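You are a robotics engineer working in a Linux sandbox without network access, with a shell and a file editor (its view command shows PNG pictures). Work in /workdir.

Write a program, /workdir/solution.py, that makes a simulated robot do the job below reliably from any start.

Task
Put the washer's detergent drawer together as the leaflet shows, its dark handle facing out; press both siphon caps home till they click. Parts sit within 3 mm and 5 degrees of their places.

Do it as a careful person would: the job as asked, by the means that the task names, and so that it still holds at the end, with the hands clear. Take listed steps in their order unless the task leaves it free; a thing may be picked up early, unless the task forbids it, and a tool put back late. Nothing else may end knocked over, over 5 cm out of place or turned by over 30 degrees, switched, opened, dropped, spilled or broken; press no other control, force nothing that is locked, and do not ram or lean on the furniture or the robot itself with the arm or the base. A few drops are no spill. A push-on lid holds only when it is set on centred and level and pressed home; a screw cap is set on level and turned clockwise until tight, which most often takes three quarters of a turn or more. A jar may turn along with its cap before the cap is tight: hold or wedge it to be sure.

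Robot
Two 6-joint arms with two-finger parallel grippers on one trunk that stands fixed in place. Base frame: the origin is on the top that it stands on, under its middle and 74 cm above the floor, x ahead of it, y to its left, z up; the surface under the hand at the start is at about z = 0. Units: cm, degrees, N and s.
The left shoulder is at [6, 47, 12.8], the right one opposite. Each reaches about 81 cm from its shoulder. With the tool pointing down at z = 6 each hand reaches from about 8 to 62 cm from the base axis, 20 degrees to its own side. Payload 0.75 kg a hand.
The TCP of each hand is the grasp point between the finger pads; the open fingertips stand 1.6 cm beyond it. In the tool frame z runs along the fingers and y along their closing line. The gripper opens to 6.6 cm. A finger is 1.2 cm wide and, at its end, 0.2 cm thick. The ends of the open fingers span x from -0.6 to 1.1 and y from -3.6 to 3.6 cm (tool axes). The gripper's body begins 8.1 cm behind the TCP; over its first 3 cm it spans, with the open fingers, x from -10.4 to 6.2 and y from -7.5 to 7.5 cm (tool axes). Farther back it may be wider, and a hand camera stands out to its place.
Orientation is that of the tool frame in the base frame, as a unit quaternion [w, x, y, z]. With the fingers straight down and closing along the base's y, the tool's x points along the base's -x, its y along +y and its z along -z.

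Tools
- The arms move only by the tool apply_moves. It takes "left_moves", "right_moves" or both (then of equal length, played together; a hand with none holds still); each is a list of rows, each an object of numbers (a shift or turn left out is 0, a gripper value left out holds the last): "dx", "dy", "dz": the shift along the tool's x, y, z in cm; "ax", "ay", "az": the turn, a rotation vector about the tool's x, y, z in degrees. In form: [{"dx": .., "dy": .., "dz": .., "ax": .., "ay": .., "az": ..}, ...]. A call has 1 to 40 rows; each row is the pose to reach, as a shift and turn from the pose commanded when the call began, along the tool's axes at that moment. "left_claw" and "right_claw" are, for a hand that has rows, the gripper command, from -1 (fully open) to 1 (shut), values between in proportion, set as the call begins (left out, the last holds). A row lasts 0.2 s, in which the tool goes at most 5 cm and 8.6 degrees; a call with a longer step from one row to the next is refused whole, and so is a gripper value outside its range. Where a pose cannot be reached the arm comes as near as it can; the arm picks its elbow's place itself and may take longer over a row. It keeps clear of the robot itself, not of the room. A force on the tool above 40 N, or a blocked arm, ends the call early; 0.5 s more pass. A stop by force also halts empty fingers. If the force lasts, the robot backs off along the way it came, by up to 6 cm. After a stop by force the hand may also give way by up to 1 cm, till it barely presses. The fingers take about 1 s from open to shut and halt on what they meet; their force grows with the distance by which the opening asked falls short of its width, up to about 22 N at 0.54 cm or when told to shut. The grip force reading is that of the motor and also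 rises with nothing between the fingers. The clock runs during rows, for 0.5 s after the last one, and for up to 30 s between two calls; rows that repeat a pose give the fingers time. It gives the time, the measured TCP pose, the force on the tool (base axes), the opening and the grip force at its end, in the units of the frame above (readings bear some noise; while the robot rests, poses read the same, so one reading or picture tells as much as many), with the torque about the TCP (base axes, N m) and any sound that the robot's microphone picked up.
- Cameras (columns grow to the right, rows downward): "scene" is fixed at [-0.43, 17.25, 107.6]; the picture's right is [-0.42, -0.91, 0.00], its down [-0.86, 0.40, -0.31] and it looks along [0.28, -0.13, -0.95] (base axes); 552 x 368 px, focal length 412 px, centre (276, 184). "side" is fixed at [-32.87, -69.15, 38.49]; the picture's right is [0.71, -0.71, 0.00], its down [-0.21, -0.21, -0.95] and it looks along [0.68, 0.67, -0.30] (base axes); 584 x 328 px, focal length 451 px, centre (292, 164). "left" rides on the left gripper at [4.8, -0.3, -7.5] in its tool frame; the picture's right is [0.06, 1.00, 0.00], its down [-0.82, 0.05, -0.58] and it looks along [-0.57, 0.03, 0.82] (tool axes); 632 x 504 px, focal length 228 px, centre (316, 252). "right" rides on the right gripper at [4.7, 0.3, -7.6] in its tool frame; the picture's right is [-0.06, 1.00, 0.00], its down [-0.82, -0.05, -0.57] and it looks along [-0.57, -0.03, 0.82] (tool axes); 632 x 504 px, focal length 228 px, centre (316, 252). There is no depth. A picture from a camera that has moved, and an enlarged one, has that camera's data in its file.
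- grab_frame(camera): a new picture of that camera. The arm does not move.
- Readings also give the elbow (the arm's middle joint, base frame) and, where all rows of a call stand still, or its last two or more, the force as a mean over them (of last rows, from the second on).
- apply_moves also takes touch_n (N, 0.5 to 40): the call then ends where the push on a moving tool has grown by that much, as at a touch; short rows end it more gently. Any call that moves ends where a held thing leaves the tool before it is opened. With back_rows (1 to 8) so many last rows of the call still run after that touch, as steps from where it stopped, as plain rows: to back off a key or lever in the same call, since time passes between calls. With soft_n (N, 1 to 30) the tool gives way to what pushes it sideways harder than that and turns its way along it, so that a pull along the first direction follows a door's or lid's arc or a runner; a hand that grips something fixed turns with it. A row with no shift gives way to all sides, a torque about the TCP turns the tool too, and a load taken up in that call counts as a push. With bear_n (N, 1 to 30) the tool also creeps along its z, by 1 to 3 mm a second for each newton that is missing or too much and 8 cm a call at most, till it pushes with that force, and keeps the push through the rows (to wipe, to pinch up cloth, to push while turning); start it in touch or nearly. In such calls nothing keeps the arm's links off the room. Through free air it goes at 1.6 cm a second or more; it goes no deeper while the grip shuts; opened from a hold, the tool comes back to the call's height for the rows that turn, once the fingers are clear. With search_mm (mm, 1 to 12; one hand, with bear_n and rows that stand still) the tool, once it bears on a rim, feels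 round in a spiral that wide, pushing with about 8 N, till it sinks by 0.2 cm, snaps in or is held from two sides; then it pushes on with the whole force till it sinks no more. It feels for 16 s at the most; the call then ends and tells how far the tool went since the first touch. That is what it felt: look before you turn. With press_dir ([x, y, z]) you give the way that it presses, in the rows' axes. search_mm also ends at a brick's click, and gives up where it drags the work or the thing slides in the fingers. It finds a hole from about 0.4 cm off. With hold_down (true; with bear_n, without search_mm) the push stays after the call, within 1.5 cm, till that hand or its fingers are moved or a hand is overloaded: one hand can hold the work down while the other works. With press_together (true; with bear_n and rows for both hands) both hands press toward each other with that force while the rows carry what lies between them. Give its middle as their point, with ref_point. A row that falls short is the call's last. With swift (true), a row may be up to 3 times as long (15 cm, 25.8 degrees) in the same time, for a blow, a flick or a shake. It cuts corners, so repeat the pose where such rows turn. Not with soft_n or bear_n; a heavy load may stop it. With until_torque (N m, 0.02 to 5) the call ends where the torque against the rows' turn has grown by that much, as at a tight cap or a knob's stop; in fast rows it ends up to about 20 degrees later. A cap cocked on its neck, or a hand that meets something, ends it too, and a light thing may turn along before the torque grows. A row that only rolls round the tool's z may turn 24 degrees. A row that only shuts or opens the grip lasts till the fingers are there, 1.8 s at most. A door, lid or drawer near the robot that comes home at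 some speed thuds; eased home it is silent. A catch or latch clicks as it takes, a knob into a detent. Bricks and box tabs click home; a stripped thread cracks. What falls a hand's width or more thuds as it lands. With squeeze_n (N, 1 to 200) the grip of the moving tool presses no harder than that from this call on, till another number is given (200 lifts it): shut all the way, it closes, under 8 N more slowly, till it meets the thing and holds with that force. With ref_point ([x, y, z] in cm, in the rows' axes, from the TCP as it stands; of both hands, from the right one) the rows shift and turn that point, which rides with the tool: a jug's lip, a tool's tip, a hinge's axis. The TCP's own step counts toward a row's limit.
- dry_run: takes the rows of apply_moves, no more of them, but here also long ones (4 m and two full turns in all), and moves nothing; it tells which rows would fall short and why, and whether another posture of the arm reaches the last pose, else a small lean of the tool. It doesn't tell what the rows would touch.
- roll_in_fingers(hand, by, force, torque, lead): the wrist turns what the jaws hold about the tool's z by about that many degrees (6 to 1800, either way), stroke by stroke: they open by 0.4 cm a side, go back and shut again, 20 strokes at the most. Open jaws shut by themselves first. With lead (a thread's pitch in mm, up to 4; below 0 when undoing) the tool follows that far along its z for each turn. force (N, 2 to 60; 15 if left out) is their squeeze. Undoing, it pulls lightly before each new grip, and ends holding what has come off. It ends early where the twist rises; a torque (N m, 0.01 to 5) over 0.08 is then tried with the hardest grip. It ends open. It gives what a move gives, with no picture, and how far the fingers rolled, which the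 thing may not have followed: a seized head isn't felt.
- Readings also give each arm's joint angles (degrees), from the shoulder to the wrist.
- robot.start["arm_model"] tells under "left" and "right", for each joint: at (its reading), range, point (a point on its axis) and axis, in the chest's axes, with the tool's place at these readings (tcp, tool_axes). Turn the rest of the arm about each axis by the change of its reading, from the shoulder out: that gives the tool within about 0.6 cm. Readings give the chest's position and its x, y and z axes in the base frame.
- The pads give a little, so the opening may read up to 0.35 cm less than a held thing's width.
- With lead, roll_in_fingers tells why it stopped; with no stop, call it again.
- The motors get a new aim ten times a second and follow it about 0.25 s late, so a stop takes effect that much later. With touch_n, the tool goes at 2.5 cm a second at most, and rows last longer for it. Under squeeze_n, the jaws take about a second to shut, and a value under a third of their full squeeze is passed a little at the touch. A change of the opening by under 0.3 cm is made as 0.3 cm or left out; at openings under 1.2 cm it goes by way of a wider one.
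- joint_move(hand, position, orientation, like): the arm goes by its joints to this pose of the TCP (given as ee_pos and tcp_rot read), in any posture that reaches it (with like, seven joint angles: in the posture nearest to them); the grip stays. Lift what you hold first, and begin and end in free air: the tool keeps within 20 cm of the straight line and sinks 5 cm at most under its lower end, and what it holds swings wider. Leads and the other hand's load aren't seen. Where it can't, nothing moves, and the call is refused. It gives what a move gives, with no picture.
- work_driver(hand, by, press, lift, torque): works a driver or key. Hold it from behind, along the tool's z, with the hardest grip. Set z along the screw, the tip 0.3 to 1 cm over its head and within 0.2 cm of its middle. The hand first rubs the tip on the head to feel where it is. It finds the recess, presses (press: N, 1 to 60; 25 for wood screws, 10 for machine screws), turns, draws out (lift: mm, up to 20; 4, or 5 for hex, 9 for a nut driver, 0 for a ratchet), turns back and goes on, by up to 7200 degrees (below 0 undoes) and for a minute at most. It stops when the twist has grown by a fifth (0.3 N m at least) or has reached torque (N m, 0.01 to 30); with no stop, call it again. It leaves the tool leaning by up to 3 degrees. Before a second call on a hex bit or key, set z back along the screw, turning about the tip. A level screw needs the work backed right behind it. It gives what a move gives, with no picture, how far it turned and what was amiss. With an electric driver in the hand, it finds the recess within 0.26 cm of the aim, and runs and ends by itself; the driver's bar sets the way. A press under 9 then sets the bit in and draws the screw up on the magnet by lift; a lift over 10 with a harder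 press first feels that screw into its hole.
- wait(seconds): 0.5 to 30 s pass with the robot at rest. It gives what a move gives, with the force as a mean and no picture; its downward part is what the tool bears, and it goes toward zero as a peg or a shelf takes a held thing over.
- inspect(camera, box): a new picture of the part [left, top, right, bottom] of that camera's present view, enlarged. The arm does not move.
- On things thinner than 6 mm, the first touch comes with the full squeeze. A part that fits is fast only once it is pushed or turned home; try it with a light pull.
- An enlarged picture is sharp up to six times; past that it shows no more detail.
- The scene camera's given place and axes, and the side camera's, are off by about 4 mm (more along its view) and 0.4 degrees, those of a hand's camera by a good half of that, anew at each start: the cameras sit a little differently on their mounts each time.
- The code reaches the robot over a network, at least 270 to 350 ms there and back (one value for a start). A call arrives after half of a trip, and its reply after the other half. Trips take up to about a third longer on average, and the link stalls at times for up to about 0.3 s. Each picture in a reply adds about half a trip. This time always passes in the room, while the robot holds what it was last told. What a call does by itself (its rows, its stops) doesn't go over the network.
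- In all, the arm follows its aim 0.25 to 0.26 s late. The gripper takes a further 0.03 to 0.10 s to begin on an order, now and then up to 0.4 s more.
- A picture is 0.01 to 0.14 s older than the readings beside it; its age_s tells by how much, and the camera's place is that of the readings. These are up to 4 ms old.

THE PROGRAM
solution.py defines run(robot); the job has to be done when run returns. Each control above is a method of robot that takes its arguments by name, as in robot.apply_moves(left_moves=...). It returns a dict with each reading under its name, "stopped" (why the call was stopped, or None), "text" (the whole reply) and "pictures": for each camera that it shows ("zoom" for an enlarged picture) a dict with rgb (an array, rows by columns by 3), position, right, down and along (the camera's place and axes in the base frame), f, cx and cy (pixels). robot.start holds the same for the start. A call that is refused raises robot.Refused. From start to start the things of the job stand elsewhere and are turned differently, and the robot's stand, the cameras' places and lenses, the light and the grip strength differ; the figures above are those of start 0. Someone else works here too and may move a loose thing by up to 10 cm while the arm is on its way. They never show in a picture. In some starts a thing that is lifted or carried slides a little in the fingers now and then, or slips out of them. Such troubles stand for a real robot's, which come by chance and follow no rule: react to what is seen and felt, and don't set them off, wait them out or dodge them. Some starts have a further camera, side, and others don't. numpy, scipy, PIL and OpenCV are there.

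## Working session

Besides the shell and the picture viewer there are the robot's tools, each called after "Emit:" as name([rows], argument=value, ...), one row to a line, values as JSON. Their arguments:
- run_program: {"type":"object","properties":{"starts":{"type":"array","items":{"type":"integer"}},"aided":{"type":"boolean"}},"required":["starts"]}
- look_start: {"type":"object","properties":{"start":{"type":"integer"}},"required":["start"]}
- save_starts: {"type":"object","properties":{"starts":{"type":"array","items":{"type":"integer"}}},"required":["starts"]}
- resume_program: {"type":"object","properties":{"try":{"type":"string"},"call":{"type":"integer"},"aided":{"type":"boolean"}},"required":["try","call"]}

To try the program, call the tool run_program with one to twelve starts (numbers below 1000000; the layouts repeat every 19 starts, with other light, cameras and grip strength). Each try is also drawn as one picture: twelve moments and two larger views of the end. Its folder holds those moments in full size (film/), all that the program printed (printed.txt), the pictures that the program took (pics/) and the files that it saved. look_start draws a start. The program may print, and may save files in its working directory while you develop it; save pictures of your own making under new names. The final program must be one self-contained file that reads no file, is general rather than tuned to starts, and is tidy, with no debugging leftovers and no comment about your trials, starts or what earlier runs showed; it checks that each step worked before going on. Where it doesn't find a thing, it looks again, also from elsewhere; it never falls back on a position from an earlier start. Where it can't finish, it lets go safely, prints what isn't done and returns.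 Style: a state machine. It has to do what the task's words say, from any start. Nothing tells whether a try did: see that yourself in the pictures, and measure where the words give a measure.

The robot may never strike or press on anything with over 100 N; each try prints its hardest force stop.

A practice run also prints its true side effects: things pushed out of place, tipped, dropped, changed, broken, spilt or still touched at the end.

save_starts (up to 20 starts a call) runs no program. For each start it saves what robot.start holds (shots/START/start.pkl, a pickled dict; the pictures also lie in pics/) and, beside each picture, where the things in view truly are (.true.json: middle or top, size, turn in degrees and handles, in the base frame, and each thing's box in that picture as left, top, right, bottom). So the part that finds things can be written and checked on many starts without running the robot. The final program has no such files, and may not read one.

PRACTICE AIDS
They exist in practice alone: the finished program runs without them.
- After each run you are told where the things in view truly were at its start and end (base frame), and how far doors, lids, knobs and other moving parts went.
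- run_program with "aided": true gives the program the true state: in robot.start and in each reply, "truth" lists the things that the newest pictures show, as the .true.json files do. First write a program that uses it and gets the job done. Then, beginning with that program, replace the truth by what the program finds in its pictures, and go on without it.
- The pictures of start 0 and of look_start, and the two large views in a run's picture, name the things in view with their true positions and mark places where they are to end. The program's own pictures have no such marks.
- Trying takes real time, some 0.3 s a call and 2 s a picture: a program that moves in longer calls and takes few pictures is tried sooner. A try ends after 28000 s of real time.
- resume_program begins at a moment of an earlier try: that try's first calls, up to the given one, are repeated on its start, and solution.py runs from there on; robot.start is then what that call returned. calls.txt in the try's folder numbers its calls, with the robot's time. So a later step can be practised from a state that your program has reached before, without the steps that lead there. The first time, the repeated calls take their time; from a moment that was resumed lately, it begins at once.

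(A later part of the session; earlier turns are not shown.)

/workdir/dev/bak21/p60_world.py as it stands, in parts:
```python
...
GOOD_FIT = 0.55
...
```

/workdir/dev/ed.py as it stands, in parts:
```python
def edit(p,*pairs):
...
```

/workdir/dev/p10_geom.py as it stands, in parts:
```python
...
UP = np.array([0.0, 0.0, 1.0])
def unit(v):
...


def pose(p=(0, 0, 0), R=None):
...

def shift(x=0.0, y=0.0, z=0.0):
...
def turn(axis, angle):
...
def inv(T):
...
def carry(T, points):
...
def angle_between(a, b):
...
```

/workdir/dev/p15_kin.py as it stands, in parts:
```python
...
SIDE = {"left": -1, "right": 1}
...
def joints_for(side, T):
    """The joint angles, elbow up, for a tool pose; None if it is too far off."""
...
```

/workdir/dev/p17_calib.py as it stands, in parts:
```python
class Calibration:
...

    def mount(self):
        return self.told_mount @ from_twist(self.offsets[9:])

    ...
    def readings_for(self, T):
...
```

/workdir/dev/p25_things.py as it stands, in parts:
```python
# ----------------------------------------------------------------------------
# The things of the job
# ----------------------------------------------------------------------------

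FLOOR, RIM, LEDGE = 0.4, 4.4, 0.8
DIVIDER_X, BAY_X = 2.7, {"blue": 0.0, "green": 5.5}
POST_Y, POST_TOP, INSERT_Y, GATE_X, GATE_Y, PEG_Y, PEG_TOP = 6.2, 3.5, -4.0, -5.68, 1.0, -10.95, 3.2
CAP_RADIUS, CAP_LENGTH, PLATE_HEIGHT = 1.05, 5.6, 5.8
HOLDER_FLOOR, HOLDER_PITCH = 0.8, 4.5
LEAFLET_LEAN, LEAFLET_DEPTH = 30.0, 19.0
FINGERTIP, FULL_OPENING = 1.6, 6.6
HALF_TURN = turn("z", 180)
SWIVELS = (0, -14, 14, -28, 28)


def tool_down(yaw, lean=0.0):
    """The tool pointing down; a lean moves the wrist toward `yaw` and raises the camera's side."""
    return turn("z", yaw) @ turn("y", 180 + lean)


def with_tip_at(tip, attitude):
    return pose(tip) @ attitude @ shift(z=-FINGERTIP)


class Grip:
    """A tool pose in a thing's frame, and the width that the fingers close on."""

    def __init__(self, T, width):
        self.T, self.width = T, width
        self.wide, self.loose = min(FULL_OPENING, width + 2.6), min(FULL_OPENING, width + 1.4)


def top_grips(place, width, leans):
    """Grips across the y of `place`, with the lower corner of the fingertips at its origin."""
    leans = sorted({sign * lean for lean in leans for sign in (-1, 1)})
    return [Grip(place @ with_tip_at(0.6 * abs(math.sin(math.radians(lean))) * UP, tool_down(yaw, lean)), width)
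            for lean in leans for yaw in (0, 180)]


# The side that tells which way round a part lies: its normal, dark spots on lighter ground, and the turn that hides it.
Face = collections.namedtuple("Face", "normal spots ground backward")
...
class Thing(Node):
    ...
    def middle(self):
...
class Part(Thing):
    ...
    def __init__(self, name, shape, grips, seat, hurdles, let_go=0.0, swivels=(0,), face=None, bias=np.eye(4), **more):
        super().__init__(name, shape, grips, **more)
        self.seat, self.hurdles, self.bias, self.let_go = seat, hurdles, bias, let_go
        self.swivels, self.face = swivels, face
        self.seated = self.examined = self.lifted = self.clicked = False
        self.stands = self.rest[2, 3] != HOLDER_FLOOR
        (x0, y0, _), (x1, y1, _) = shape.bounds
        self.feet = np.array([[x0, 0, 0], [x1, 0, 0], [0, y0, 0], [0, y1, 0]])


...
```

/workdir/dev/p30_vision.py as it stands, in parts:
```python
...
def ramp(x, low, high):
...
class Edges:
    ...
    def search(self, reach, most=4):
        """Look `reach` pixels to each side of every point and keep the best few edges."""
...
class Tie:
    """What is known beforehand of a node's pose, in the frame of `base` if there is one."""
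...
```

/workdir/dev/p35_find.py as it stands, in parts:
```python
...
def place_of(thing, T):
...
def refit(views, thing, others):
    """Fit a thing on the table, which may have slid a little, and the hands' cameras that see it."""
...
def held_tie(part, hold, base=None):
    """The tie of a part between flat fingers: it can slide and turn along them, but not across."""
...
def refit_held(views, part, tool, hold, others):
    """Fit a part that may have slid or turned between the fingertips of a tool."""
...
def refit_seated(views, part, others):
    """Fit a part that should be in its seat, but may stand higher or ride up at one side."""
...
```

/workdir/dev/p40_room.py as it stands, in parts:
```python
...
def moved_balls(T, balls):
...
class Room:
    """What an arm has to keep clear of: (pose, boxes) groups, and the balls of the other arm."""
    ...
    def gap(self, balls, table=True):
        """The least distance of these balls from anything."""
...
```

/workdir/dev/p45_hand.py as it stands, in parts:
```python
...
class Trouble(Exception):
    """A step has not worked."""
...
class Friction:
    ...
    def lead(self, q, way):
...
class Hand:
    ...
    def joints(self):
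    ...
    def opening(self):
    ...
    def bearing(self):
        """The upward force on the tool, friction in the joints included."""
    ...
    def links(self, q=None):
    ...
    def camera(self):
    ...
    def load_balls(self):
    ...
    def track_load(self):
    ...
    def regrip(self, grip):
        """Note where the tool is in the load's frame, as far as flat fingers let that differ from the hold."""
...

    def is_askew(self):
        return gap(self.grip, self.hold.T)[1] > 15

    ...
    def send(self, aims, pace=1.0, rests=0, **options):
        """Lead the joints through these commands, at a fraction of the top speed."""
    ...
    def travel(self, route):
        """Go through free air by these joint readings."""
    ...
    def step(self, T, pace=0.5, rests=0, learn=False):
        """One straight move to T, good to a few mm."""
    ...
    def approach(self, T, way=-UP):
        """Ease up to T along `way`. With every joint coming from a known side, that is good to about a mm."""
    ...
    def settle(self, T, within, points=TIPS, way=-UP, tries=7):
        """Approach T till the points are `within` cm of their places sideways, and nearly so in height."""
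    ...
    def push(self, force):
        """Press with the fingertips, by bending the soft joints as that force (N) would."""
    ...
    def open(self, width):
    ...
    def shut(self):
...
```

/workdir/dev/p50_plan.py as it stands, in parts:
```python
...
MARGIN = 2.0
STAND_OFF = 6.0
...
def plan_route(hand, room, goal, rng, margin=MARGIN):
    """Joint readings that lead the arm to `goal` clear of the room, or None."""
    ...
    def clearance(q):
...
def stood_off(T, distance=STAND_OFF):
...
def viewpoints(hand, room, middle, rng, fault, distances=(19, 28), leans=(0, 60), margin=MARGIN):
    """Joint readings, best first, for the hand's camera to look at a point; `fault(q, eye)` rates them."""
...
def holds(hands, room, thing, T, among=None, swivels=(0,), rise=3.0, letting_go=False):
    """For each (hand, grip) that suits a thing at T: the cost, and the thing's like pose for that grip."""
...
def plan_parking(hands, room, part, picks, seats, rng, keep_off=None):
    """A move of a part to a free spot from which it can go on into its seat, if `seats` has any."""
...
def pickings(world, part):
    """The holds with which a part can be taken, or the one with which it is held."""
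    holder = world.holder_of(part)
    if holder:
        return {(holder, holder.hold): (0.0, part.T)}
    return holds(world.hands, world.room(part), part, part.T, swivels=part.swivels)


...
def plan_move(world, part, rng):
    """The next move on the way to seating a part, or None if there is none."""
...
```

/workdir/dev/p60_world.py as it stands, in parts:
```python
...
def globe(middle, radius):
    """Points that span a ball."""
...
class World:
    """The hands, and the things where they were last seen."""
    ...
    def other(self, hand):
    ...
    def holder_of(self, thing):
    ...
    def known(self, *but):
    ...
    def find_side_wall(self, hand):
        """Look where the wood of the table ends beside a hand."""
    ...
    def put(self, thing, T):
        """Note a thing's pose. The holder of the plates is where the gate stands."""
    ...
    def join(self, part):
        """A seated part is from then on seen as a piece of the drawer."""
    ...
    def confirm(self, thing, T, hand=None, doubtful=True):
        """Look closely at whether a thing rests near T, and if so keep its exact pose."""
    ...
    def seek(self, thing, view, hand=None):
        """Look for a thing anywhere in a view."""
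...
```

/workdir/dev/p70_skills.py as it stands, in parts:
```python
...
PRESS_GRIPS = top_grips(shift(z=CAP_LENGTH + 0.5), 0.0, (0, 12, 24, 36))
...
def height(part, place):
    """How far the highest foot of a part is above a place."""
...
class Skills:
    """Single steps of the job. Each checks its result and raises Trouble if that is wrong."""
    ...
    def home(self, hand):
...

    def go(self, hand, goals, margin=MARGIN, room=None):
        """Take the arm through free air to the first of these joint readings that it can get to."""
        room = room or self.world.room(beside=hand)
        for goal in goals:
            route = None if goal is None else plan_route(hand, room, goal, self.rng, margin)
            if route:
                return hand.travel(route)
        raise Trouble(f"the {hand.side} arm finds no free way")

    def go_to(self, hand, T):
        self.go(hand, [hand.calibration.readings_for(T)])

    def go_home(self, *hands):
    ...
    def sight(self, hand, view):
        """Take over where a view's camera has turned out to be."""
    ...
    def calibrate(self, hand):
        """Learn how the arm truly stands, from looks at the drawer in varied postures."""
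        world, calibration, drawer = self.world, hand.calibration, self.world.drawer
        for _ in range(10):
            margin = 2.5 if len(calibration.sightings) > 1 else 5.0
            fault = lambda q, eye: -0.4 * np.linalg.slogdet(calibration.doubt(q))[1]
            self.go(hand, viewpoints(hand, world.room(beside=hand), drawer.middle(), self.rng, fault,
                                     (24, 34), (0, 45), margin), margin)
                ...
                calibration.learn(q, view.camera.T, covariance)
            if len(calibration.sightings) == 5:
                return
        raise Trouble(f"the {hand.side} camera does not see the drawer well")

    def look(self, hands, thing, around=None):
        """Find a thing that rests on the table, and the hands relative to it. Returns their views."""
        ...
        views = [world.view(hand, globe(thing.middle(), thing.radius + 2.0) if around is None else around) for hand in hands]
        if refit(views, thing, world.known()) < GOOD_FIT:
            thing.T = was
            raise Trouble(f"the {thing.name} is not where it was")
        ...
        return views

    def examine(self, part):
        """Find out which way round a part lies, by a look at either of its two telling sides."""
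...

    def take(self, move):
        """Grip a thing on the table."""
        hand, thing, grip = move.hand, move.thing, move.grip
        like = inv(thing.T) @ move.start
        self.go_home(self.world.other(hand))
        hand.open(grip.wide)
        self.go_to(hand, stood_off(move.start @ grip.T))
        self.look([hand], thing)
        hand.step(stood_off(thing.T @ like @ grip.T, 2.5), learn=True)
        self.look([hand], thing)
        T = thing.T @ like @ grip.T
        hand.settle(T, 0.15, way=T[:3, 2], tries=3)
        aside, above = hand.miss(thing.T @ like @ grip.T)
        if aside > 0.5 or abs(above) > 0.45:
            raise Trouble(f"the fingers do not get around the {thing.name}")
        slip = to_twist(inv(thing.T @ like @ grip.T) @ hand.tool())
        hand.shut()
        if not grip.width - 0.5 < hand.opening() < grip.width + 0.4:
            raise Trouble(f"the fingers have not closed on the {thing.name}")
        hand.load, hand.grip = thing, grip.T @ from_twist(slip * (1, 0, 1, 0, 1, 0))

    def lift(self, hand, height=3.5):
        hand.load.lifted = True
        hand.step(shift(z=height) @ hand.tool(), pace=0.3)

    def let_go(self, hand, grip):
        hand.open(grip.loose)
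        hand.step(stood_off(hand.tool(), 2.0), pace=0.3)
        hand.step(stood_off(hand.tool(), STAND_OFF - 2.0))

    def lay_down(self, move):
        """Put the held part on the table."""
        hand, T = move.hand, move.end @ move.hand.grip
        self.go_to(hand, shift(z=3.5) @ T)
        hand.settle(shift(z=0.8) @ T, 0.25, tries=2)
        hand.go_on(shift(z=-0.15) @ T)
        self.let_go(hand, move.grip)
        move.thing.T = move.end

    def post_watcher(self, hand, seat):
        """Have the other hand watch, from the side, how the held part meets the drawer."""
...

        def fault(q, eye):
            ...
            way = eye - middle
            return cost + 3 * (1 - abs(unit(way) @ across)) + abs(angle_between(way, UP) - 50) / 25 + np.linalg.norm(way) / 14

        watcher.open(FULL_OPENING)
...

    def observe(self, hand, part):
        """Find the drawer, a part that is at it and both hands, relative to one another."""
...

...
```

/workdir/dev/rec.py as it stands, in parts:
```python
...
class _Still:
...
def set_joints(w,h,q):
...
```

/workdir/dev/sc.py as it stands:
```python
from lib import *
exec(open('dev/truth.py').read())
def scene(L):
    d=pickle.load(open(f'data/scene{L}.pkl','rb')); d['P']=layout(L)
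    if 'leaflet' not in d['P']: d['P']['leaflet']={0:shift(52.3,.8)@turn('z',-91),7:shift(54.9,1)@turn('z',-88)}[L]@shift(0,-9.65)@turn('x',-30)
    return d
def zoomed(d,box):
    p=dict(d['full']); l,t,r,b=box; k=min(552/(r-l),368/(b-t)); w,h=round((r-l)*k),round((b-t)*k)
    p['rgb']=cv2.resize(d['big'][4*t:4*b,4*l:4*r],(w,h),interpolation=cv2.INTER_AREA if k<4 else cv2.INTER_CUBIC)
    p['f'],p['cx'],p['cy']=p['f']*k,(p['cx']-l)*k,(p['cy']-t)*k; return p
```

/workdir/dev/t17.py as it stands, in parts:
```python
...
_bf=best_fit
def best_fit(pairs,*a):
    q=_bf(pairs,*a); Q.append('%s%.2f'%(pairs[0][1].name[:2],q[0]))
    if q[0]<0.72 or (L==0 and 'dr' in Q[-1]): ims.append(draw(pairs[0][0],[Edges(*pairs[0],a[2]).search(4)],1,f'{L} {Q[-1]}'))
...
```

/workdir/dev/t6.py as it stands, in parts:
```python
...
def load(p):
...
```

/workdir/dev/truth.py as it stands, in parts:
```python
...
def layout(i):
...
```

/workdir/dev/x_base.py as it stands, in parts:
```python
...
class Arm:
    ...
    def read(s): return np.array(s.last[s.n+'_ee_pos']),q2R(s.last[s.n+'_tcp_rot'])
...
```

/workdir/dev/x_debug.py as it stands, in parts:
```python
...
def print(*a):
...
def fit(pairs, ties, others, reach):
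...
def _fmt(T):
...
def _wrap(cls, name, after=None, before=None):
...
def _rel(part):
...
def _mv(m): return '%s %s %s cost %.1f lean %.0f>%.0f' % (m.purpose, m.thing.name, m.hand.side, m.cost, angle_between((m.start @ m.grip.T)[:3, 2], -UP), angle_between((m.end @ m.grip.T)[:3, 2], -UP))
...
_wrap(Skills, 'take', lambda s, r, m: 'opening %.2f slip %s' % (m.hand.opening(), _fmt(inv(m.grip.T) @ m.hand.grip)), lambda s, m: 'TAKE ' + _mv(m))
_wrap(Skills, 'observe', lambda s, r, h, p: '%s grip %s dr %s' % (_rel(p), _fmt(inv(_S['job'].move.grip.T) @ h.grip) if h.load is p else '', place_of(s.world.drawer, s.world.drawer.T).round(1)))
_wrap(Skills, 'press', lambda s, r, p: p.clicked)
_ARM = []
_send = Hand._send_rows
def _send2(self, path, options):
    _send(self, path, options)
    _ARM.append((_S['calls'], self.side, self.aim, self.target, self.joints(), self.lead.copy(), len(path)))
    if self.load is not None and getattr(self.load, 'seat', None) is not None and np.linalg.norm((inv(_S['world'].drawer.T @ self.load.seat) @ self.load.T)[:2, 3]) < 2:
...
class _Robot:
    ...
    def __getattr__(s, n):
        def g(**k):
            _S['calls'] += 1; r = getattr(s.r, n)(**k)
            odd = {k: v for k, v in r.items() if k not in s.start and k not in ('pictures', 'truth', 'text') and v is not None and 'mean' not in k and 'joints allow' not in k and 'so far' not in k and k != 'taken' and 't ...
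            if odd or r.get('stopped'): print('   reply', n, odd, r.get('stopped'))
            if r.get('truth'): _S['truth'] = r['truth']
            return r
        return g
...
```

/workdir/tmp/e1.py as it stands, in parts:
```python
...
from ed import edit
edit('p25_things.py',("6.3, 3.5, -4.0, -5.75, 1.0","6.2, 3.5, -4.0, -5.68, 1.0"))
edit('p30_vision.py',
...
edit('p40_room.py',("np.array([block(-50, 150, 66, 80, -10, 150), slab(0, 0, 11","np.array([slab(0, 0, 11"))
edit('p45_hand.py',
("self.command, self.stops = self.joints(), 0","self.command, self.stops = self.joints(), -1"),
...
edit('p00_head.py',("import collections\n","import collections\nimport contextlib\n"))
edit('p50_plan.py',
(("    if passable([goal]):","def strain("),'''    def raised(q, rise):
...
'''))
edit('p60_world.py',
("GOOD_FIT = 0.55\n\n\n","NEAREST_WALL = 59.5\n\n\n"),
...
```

```bash
cd /workdir; cat > tmp/e2.py <<'E'
import sys; sys.path.insert(0,'dev')
from ed import edit
edit('p50_plan.py',('''    holder = world.holder_of(part)
    if holder:
        return {(holder, holder.hold): (0.0, part.T)}
''','''    hand = world.hand_with(part)
    if hand:
        return {(hand, hand.hold): (0.0, part.T)}
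'''))
edit('p60_world.py',("holder_of","hand_with"))
edit('p17_calib.py',('''    def mount(self):''','''    def is_done(self):
        return len(self.sightings) >= 5

    def mount(self):'''))
edit('p25_things.py',("        self.seated = self.examined = self.lifted = self.clicked = False\n","        self.seated = self.examined = self.lifted = False\n        self.wants_press = bool(shape.rods)\n"))
edit('p70_skills.py',
(("    def go(self","    def go_to("),'''    def go(self, hand, goals, margin=MARGIN):
        """Take the arm through free air to the first of these joint readings that it can get to."""
        room = self.world.room(beside=hand)
        for least, goal in itertools.product((margin, margin / 2), goals):
            route = None if goal is None else plan_route(hand, room, goal, self.rng, least)
            if route:
                return hand.travel(route)
        raise Trouble(f"the {hand.side} arm finds no free way")

'''),
('''            if len(calibration.sightings) == 5:
                return
''','''            if calibration.is_done():
                return
'''),
('''    def look(self, hands''','''    def search(self, thing):
        """Look for a thing all over the table with the hands' cameras."""
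        world = self.world
        for hand in world.hands:
            for x, y in ((30, 5), (20, 30), (45, 25), (50, 0), (8, 12)):
                spot = np.array([x, -SIDE[hand.side] * y, 0.0])
                goals = viewpoints(hand, world.room(beside=hand), spot, self.rng, lambda q, eye: 0, (28, 42), (0, 40), 6.0)
                if goals:
                    self.go(hand, goals, 6.0)
                    if world.seek(thing, world.view(hand), hand):
                        return True
            self.go_home(hand)
        return False

    def look(self, hands'''),
('''        if refit(views, thing, world.known()) < GOOD_FIT:
''','''        quality = refit(views, thing, world.known())
        if quality < (GOOD_FIT if gap(was, thing.T)[0] > 0.5 else UNTOLD - 0.05):
'''),
(("    def take(self","    def post_watcher("),'''    def take(self, move):
        """Grip a thing on the table."""
        hand, thing, grip = move.hand, move.thing, move.grip
        like = inv(thing.T) @ move.start
        self.go_home(self.world.other(hand))
        hand.open(grip.wide)
        self.go_to(hand, stood_off(move.start @ grip.T))
        self.look([hand], thing)
        hand.step(stood_off(thing.T @ like @ grip.T, 2.5), rests=1, learn=True)
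        self.look([hand], thing)
        self.close_on(move, thing.T @ like)

    def close_on(self, move, T):
        """Bring the open fingers around the thing of a move, which is at T, and shut them."""
        hand, grip, aim = move.hand, move.grip, T @ move.grip.T
        hand.settle(aim, 0.15, way=aim[:3, 2], tries=4)
        tool = hand.tool()
        hand.shut()
        if not hand.is_closed_on(grip):
            raise Trouble(f"the fingers have not closed on the {move.thing.name}")
        hand.load, hand.hold = move.thing, grip
        hand.regrip(inv(T) @ tool)

    def lift(self, hand):
        """Raise the held part straight up, out of whatever it stands in."""
        drawer, balls = self.world.drawer, moved_balls(hand.tool(), hand.load_balls())
        at_drawer = Room([(drawer.T, [drawer.shape.bounds])]).gap(balls, table=False) < 0.5
        rise = (8.0 if at_drawer else 4.2) - balls[:, 2].min()
        hand.load.lifted = True
        if rise > 0:
            hand.step(shift(z=rise) @ hand.tool(), pace=0.3, rests=1)

    def let_go(self, hand):
        hand.open(hand.hold.loose)
        hand.step(stood_off(hand.tool(), 2.0), pace=0.3)
        hand.step(stood_off(hand.tool(), STAND_OFF - 2.0), rests=1)

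    def touch_down(self, move):
        """Set the held part on the table, which also rights it between the fingers."""
        hand = move.hand
        grip = hand.hold.T if hand.is_askew() else hand.grip
        T = move.end @ grip
        sunk = -moved_balls(T, hand.load_balls())[:, 2].min()
        self.go_to(hand, shift(z=3.5 + sunk) @ T)
        hand.settle(shift(z=0.8 + sunk) @ T, 0.25, tries=3)
        hand.step(shift(z=-0.15) @ T, pace=0.08, rests=2)
        hand.regrip(grip)

'''),
('''            return cost + 3 * (1 - abs(unit(way) @ across)) + abs(angle_between(way, UP) - 50) / 25 + np.linalg.norm(way) / 14
''','''            cost += 8 * ramp(abs(unit(way) @ across), 0.55, 0.1) - 2 * abs(unit(way) @ across)
            return cost + abs(angle_between(way, UP) - 50) / 25 + np.linalg.norm(way) / 14
'''),
(("    def observe(self",None),'''    def watch(self, hand, part):
        """Both hands' views of a part at the drawer, which also tell where the hands and the drawer are."""
        world = self.world
        around = np.r_[globe(part.middle(), part.radius + 1.5), globe(carry(world.drawer.T, part.seat[:3, 3]), 9.0)]
        return self.look([hand, world.other(hand)], world.drawer, around)

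    def observe(self, hand):
        """Find how the held part stands to the drawer. While little of it shows, it is taken to be where it was."""
        world, part = self.world, hand.load
        hand.regrip(hand.grip)
        views = self.watch(hand, part)
        quality = refit_held(views, part, hand.tool(), hand.hold, world.known())
        if quality < GOOD_FIT:
            hand.track_load()
            if quality < BAD_FIT:
                raise Trouble(f"the {part.name} is not to be seen")
            return
        ties = [Tie(view.camera, 0.1, 0.15) for view in views] + [held_tie(part, hand.hold, views[0].camera)]
        fit([(view, thing) for view in views for thing in (part, world.drawer)], ties, world.known(), 0.15)
        hand.grip = inv(part.T) @ views[0].camera.T @ inv(hand.calibration.mount())
        for some, view in zip((hand, world.other(hand)), views):
            self.sight(some, view)

    def lower(self, hand, place, level, end):
        """Lower the held part, which is aimed at a level above a place, to the height `end` or till it meets resistance."""
        free = hand.bearing()

        def blocked():
            return hand.bearing() > free + 7 or height(hand.load, place) > level + 0.9

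        while height(hand.load, place) > end + 0.15:
            level -= float(np.clip(height(hand.load, place) - end, 0.2, 1.2))
            hand.step(shift(z=level) @ place @ hand.grip, pace=0.08, rests=2)
            if blocked():
                hand.send([], rests=6)
                if blocked():
                    break
        return level

    def line_up(self, hand, like, hurdle, misses):
        """Hold the part just over a hurdle, as exactly as the arm can; returns the place that it is over."""
        world, part = self.world, hand.load
        hand.approach(shift(z=hurdle + 1.2) @ world.drawer.T @ like @ hand.grip)
        self.observe(hand)
        if hand.is_askew():
            raise Trouble(f"the {part.name} has turned in the fingers")
        aside = carry(turn("z", 137 * misses), (0.015 * max(misses - 2, 0), 0, 0))
        place = world.drawer.T @ pose(aside) @ part.bias @ like
        hand.settle(shift(z=hurdle + 0.5) @ place @ hand.grip, 0.05 + 0.005 * part.radius, carry(inv(hand.grip), part.feet))
        return place

    def insert(self, move):
        """Set the held part into the drawer, lining it up anew wherever it catches."""
        hand, part = move.hand, move.thing
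        like = inv(self.world.drawer.T) @ move.end
        self.go_to(hand, shift(z=part.hurdles[0] + 3.0) @ move.end @ hand.grip)
        self.post_watcher(hand, move.end)
        self.observe(hand)
        hurdle, misses = part.hurdles[0], 0
        while misses < 10:
            place = self.line_up(hand, like, hurdle, misses)
            level = self.lower(hand, place, hurdle + 0.5, max(hurdle - 0.7, part.let_go - 0.2))
            self.observe(hand)
            if height(part, place) > hurdle - 0.25:
                misses += 1
                hurdle = max([hurdle] + [h for h in part.hurdles if h < height(part, place) + 0.3])
                continue
            ahead = [h for h in part.hurdles if h < hurdle - 0.5]
            end = ahead[0] + 1.6 if ahead else part.let_go - 0.2
            if height(part, place) > end + 0.4:
                self.lower(hand, self.world.drawer.T @ part.bias @ like, level, end)
                self.observe(hand)
            hurdle = height(part, place)
            if hurdle < part.let_go + 0.25:
                return
            if ahead and hurdle < end + 0.5:
                hurdle = ahead[0]
            else:
                misses += 1
        raise Trouble(f"the {part.name} does not go in")

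    def release(self, move):
        """Let go of a part in the drawer; tells whether it sits in its place."""
        world, part = self.world, move.thing
        like = min((part.seat @ twin for twin in part.twins), key=lambda T: gap(world.drawer.T @ T, part.T)[1])
        self.let_go(move.hand)
        part.T = world.drawer.T @ like
        views = self.watch(move.hand, part)
        part.T = seat = world.drawer.T @ like
        quality = refit_seated(views, part, world.known())
        if quality < BAD_FIT:
            raise Trouble(f"the {part.name} is not in the drawer")
        return quality < GOOD_FIT or height(part, seat) < 0.3

    def retake(self, move):
        """Grip a part again that has been let go of in the drawer."""
        move.hand.step(stood_off(move.thing.T @ move.grip.T, 2.5), rests=1)
        self.close_on(move, move.thing.T)

    def press(self, cap):
        """Press a cap down with the shut fingertips; tells whether it has clicked."""
        world, seat = self.world, self.world.drawer.T @ cap.seat
        options = holds(world.hands, world.room(), cap, seat, itertools.product(world.hands, PRESS_GRIPS), letting_go=True)
        if not options:
            raise Trouble(f"no hand reaches the top of the {cap.name}")
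        (hand, grip), (_, like) = min(options.items(), key=lambda item: item[1][0])
        over_cap, clicks = inv(world.drawer.T) @ like @ grip.T, world.link.clicks
        self.go_home(world.other(hand))
        hand.shut()
        self.go_to(hand, shift(z=3.0) @ world.drawer.T @ over_cap)
        self.look([hand], world.drawer)
        T = world.drawer.T @ over_cap
        hand.settle(T, 0.15, hand.TIPS[:1], tries=4)
        hand.step(shift(z=-0.8) @ T, pace=0.08, rests=2)
        for force in (8, 12, 16, 20, 25, 30):
            if world.link.clicks == clicks:
                hand.push(-force * UP)
        hand.step(shift(z=3.0) @ T, pace=0.3, rests=1)

    def shove(self, move):
        """Slide the held drawer over the table."""
        hand = move.hand
        for _ in range(2):
            hand.step(shift(z=0.1) @ move.end @ hand.grip, pace=0.15, rests=1)
        self.let_go(hand)
        self.world.put(move.thing, move.end)

    def get_clear(self, hand):
        """Draw a hand straight back from whatever it is near, with its part if it still has one."""
        if isinstance(hand.load, Part):
            hand.shut()
            if hand.is_closed_on(hand.hold):
                return self.lift(hand)
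            hand.load.T = None
        hand.open(min(FULL_OPENING, hand.opening() + 1.0))
        if self.world.room(beside=hand).clearance(hand.links(), hand.opening()) < 2.5:
            hand.step(stood_off(hand.tool(), 4.0), pace=0.3, rests=1)
'''))
edit('p70_skills.py',('"""Press a cap down with the shut fingertips; tells whether it has clicked."""','"""Press a cap down with the shut fingertips, ever harder till it clicks."""'))
edit('p45_hand.py',('''    def is_askew(self):''','''    def is_closed_on(self, grip):
        return max(0.12, grip.width - 0.5) < self.opening() < grip.width + 0.4

    def is_askew(self):'''))
open('dev/p80_machine.py','w').write('''# ----------------------------------------------------------------------------
# The job, as a state machine: each state does its work and names the next
# ----------------------------------------------------------------------------

MOST_SETBACKS, MOST_MOVES, MOST_PRESSES = 7, 12, 3


class Job:
    """Setbacks, moves and presses are counted for the part in hand; `clicks` were heard before its turn."""

    def __init__(self, robot):
        self.world = World(robot)
        self.skills = Skills(self.world)
        self.to_do, self.move = list(self.world.parts), None
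        self.setbacks = self.moves = self.presses = self.clicks = 0

    @property
    def part(self):
        return self.to_do[0]

    def run(self):
        state = self.clear_view
        while state:
            try:
                state = state()
            except Trouble as trouble:
                print(f"Setback: {trouble}.")
                self.setbacks += 1
                state = self.recover if self.setbacks <= MOST_SETBACKS and self.to_do else self.stand_down

    def clear_view(self):
        for hand in self.world.hands:
            hand.step(self.skills.home(hand), pace=0.8, rests=1)
        return self.survey

    def survey(self):
        world = self.world
        self.skills.go_home()
        ready = all(hand.calibration.is_done() for hand in world.hands)
        needed = [world.drawer, world.leaflet] + ([self.part] if ready else [])
        for thing in world.survey(needed):
            if (ready or thing in needed) and not self.skills.search(thing) and thing in needed:
                raise Trouble(f"cannot find the {thing.name}")
        self.skills.go_home()
        return self.calibrate if not ready else self.press if self.part.seated else self.plan

    def calibrate(self):
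        world = self.world
        hand, was = next(hand for hand in world.hands if not hand.calibration.is_done()), world.drawer.T
        self.skills.calibrate(hand)
        self.skills.go_home(hand)
        if not world.confirm(world.drawer, was, doubtful=False) or gap(was, world.drawer.T)[0] > 0.5:
            hand.calibration.sightings.clear()
            raise Trouble("the drawer has moved")
        if hand.side == "left":
            world.find_side_wall(hand)
        return self.survey

    def plan(self):
        if self.part.face and not self.part.examined:
            self.skills.examine(self.part)
        self.move, self.moves = plan_move(self.world, self.part, self.skills.rng), self.moves + 1
        if self.move is None or self.moves > MOST_MOVES:
            raise Trouble(f"no hand can bring the {self.part.name} to its place")
        return self.take

    def take(self):
        if self.move.hand.load is None:
            self.skills.take(self.move)
        return {"seat": self.insert, "park": self.park, "shove": self.shove}[self.move.purpose]

    def park(self):
        self.skills.lift(self.move.hand)
        self.skills.touch_down(self.move)
        if self.move.thing.stands:
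            self.skills.let_go(self.move.hand)
            self.move.thing.T = self.move.end
        else:
            self.skills.lift(self.move.hand)
        return self.survey

    def shove(self):
        self.skills.shove(self.move)
        return self.survey

    def insert(self):
        self.skills.lift(self.move.hand)
        self.skills.insert(self.move)
        return self.release

    def release(self):
        if not self.skills.release(self.move):
            self.skills.retake(self.move)
            raise Trouble(f"the {self.part.name} did not sit in its place")
        self.world.join(self.part)
        return self.press if self.part.wants_press else self.next_part

    def press(self):
        if self.world.link.clicks == self.clicks:
            self.skills.press(self.part)
            self.presses += 1
        self.part.wants_press = self.world.link.clicks == self.clicks
        return self.survey if self.part.wants_press and self.presses < MOST_PRESSES else self.next_part

    def next_part(self):
        self.to_do.pop(0)
        self.setbacks, self.moves, self.presses, self.clicks = 0, 0, 0, self.world.link.clicks
        return self.survey if self.to_do else self.stand_down

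    def recover(self):
        for hand in self.world.hands:
            self.skills.get_clear(hand)
        return self.survey

    def stand_down(self):
        """Put down whatever is still held, take the hands away, and tell what is not done."""
        world, skills = self.world, self.skills
        for hand in world.hands:
            with contextlib.suppress(Trouble):
                skills.get_clear(hand)
                if hand.load is not None:
                    skills.put_away(hand)
            with contextlib.suppress(Trouble):
                skills.go_home(hand)
        undone = [f"the {part.name} is not in" if not part.seated else f"the {part.name} has not clicked"
                  for part in world.parts if not part.seated or part.wants_press]
        print("Not done: " + "; ".join(undone) + "." if undone else "The drawer is put together.")


def run(robot):
    Job(robot).run()
''')
edit('p70_skills.py',('''    def post_watcher(''','''    def put_away(self, hand):
        """Leave the held part on a free spot of the table."""
        world, part = self.world, hand.load
        move = plan_parking([hand], world.room(), part, pickings(world, part), {}, self.rng)
        if move is None:
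            raise Trouble(f"there is no room for the {part.name}")
        self.touch_down(move)
        self.let_go(hand)

    def post_watcher('''))
edit('x_debug.py',
("_ARM.append((_S['calls'], self.side, self.aim, self.target, self.joints(), self.lead.copy(), len(path)))","_ARM.append((_S['calls'], self.side, self.command, self.joints(), len(path)))"),
(("_wrap(Skills, 'observe'","_ARM = []"),'''_wrap(Skills, 'observe', lambda s, r, h: '%s grip %s dr %s q%.2f' % (_rel(h.load), _fmt(inv(h.hold.T) @ h.grip), place_of(s.world.drawer, s.world.drawer.T).round(1), _S['q']))
_wrap(Skills, 'release', lambda s, r, m: '%s %s q%.2f' % (r, _rel(m.thing), _S['q']))
_wrap(Skills, 'press', lambda s, r, p: s.world.link.clicks)
_wrap(Skills, 'search', lambda s, r, t: '%s %s' % (t.name, r))
_wrap(Skills, 'touch_down', lambda s, r, m: '')
_wrap(Skills, 'get_clear', lambda s, r, h: '%s %s' % (h.side, h.load and h.load.name))
_wrap(Skills, 'insert', before=lambda s, m: 'INSERT %s q %s' % (_mv(m), m.hand.calibration.readings_for(m.end @ m.grip.T).round()))
_wrap(World, 'find_side_wall', lambda s, r, h: s.side_wall)
_wrap(Hand, 'set_command', lambda s, r, q: '%s %s %s' % (s.side, (s.joints() - q).round(2), s.link.reply['stopped']))
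_best = best_fit
def best_fit(*a, **k):
    r = _best(*a, **k); _S['q'] = r[0]; return r
'''),
("            _S['calls'] += 1; r = getattr(s.r, n)(**k)\n","""            _S['calls'] += 1
            try: r = getattr(s.r, n)(**k)
            except s.Refused as e:
                print('   REFUSED', n, e); raise
"""))
E
python tmp/e2.py; cat > dev/t12.py <<'E'
from rec import *
from rec import _Still
exec(open('dev/truth.py').read())
def tworld(i,wall=59.5):
    w=World(_Still(i)); P=layout(i); w.side_wall=wall
    for t in w.things: t.T=P.get(t.name)
    for h in w.hands: set_joints(w,h,joints_for(h.side,Skills(w).home(h)))
    return w
if __name__=='__main__':
  for i in eval(sys.argv[1]):
    w=tworld(i,float(sys.argv[2])); rng=np.random.default_rng(0); s=''; t0=time.time()
    for p in w.parts:
        s+=' |'
        for k in range(4):
            m=plan_move(w,p,rng)
            if m is None: s+=' NONE'; break
            s+=f" {m.hand.side[0]}{m.cost:.1f}"
            if m.purpose=='shove': s+='(shove %.1f %.0f)'%(np.linalg.norm(carry(m.end,m.thing.shape.middle)-m.thing.middle()),gap(m.start,m.end)[1])
            elif m.thing is not p: s+='(%s)'%m.thing.name
            m.thing.T=m.end
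            if m.purpose=='seat': s+='/e%.0f'%m.hand.calibration.readings_for(m.end@m.grip.T)[2]; break
        w.join(p)
    print(i,place_of(w.drawer,w.drawer.T).round(),s,'%.0fs'%(time.time()-t0),flush=True)
E
(python dev/t12.py "range(0,10)" 59.5 > tmp/o1 2>&1 & python dev/t12.py "range(10,19)" 59.5 > tmp/o2 2>&1; wait); cat tmp/o1 tmp/o2
```

```text
0 [ 23.  -3. -67.]  | r2.5/e108 | r4.9/e95 | l0.4/e52 | l0.2/e75 | l0.7/e84 | r0.4/e101 | r0.0/e102 | r1.7/e120 2s
1 [ 25.  -0. -81.]  | r2.6/e105 | r4.2 r2.5/e110 | l0.3/e57 | l0.0/e81 | l0.0/e89 | r0.7/e91 | r7.5 r0.2/e104 | r5.4 r3.6/e119 3s
2 [ 21.  -0. -74.]  | r4.5 r2.5/e96 | r4.4 r2.5/e116 | l1.7/e59 | l0.2/e88 | l0.7/e119 | r7.9 l2.1/e112 | l4.4(shove 4.0 20) r0.2/e107 | r4.6/e130 9s
3 [31.  1. 87.]  | r4.1 r2.5/e98 | r4.3 r2.5/e85 | l0.0/e74 | l0.1/e55 | l0.2/e63 | r0.2/e65 | r0.7/e62 | r2.6 r0.7/e46 3s
4 [  23.   -4. -172.]  | r4.2 r2.5/e132 | r4.2 r2.5/e116 | l1.7/e78 | l0.2/e74 | l0.5/e47 | r0.2/e67 | r0.7/e71 | r2.1/e47 3s
5 [ 37.   3. -96.]  | r4.1 r2.6/e70 | r4.2 r2.6/e86 | l0.2/e62 | l0.0/e67 | l0.0/e72 | r0.2/e62 | r0.0/e65 | r0.2/e71 3s
6 [ 31.   3. -88.]  | r6.1 r2.5/e89 | r6.5 r2.5/e100 | l0.0/e62 | l0.0/e80 | l0.0/e86 | r0.2/e75 | r0.0/e78 | r1.4/e83 3s
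7 [  29.   -3. -103.]  | r4.0/e110 | r2.5/e75 | l0.8/e44 | l0.0/e65 | l0.0/e71 | r7.4 r0.0/e77 | r0.0/e94 | r4.0 l1.4/e102 5s
8 [  22.    7. -116.]  | r4.6 l2.5/e107 | r4.2 r2.5/e98 | l0.2/e80 | l0.0/e100 | l0.0/e102 | r5.3 l0.2/e110 | r3.7 l0.9/e110 | l3.6/e136 4s
9 [ 23.  -2. -77.]  | r4.1/e105 | r2.5/e112 | l0.3/e54 | l0.2/e76 | l0.2/e99 | r0.7/e107 | r0.2/e109 | r5.3 r3.5/e125 2s
10 [ 24.  -1. -98.]  | l4.7 l2.5/e101 | r4.1 r2.5/e120 | l0.6/e49 | l0.1/e78 | l0.0/e84 | r1.4/e93 | r1.1/e107 | r7.5 l5.3/e125 4s
11 [ 32.   4. -94.]  | l4.0/e101 | r4.2 r2.6/e95 | l0.0/e64 | l0.0/e80 | l0.0/e85 | r0.2/e68 | r0.0/e71 | r1.5/e89 2s
12 [ 34.   3. -95.]  | r4.2 r2.6/e81 | r2.8/e102 | l0.1/e55 | l0.0/e73 | l0.0/e78 | r0.2/e68 | r0.0/e71 | r0.8/e90 2s
13 [ 35.  -2. -89.]  | l4.2 l2.5/e60 | r4.1 r2.5/e107 | l1.3(shove 3.6 6) l1.2/e49 | l0.2/e53 | l0.0/e62 | r0.0/e69 | r0.0/e84 | r0.0/e80 8s
14 [ 30.  11. -89.]  | r3.0/e63 | r4.2 r2.5/e60 | l0.0/e88 | l0.0/e100 | l0.0/e105 | r0.7/e64 | r2.7/e94 | r3.3/e86 2s
15 [ 27.   7. -99.]  | r4.4 r2.5/e74 | r4.2 r2.5/e87 | l0.2/e77 | l0.0/e97 | l0.0/e102 | r1.6/e72 | r1.0/e101 | l1.2(shove 2.8 10) r9.7 l2.2/e132 5s
16 [ 37.  -1. -86.]  | r4.2 r2.6/e87 | r2.6/e100 | l0.8(shove 3.8 2) l0.9/e50 | l0.1/e54 | l0.0/e63 | r0.0/e60 | r0.0/e77 | r0.0/e74 6s
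17 [32. -1. 91.]  | r2.5/e89 | r3.9/e75 | l0.0/e67 | l0.3/e55 | l0.2/e55 | r0.2/e69 | r0.7/e66 | r0.5/e48 1s
18 [24.  1. 88.]  | r1.8(fascia) r6.5 r2.5/e108 | r6.1 r2.5/e105 | l0.2/e67 | r0.8(shove 3.5 2) l1.8/e57 | l0.7/e86 | r0.0/e65 | r0.2/e61 | r0.2/e68 16s
```

```bash
cd /workdir; sed -i 's/def best_fit(pairs,\*a):/def best_fit(pairs,*a,**k):/; s/q=_bf(pairs,\*a)/q=_bf(pairs,*a,**k)/' dev/t17.py; (python dev/t17.py "range(0,10)" > tmp/o1 2>&1 & python dev/t17.py "range(10,19)" > tmp/o2 2>&1; wait); cat tmp/o1 tmp/o2 | cut -c1-200
```

```text
0 dr.99 fa.76 so.86 bl.96 ga.81 bl.92 gr.94 ri.86 le.91 []  12 5s
1 dr.97 fa.83 so.94 bl.72 ga.95 bl.83 gr.96 ri.95 le.95 []  12 6s
2 dr.96 fa.90 so.76 bl.87 ga.92 bl.93 gr.88 ri.89 le.83 []  12 3s
3 dr.94 fa.92 so.95 bl.94 ga.88 bl.93 gr.96 ri.90 le.92 []  12 5s
4 dr.98 fa.78 so.88 bl.96 ga.85 bl.93 gr.93 ri.88 le.89 []  12 4s
5 dr.99 fa.70 fa.82 so.94 bl.89 ga.88 bl.78 gr.87 ri.88 le.95 []  12 4s
6 dr.98 fa.89 so.94 bl.93 ga.87 bl.87 gr.81 ri.87 le.87 []  blue cap 0.7 -89 12 4s
7 dr.88 fa.94 so.77 bl.90 ga.93 bl.70 bl.70 gr.95 ri.92 le.95 []  12 4s
8 dr.87 fa.82 so.94 bl.91 ga.89 bl.95 gr.96 ri.88 le.85 []  12 3s
9 dr.99 fa.98 so.93 bl.91 ga.96 bl.95 gr.96 ri.95 le.96 []  12 3s
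10 dr.84 fa.81 so.86 bl.98 ga.86 bl.88 gr.79 ri.93 le.92 []  12 6s
11 dr.97 fa.93 so.91 bl.91 ga.96 bl.92 gr.96 ri.95 le.96 []  12 4s
12 dr.90 fa.95 so.77 bl.96 ga.88 bl.96 gr.95 ri.89 le.94 []  12 4s
13 dr.89 fa.75 so.96 bl.83 ga.84 bl.96 gr.90 ri.94 le.90 []  12 4s
14 dr.98 fa.84 so.96 bl.91 ga.04 ga.04 ga.84 bl.95 gr.95 ri.88 le.86 []  14 4s
15 dr.89 fa.87 so.91 bl.88 ga.88 bl.96 gr.68 gr.68 ri.93 le.95 []  12 5s
16 dr.99 fa.95 so.97 bl.98 ga.94 bl.95 gr.96 ri.95 le.95 []  12 4s
17 dr.99 fa.90 so.95 bl.87 ga.90 bl.86 gr.95 ri.88 le.90 []  12 4s
18 dr.96 fa.89 so.91 bl.95 ga.91 bl.61 bl.64 gr.92 ri.94 le.96 []  12 5s
```

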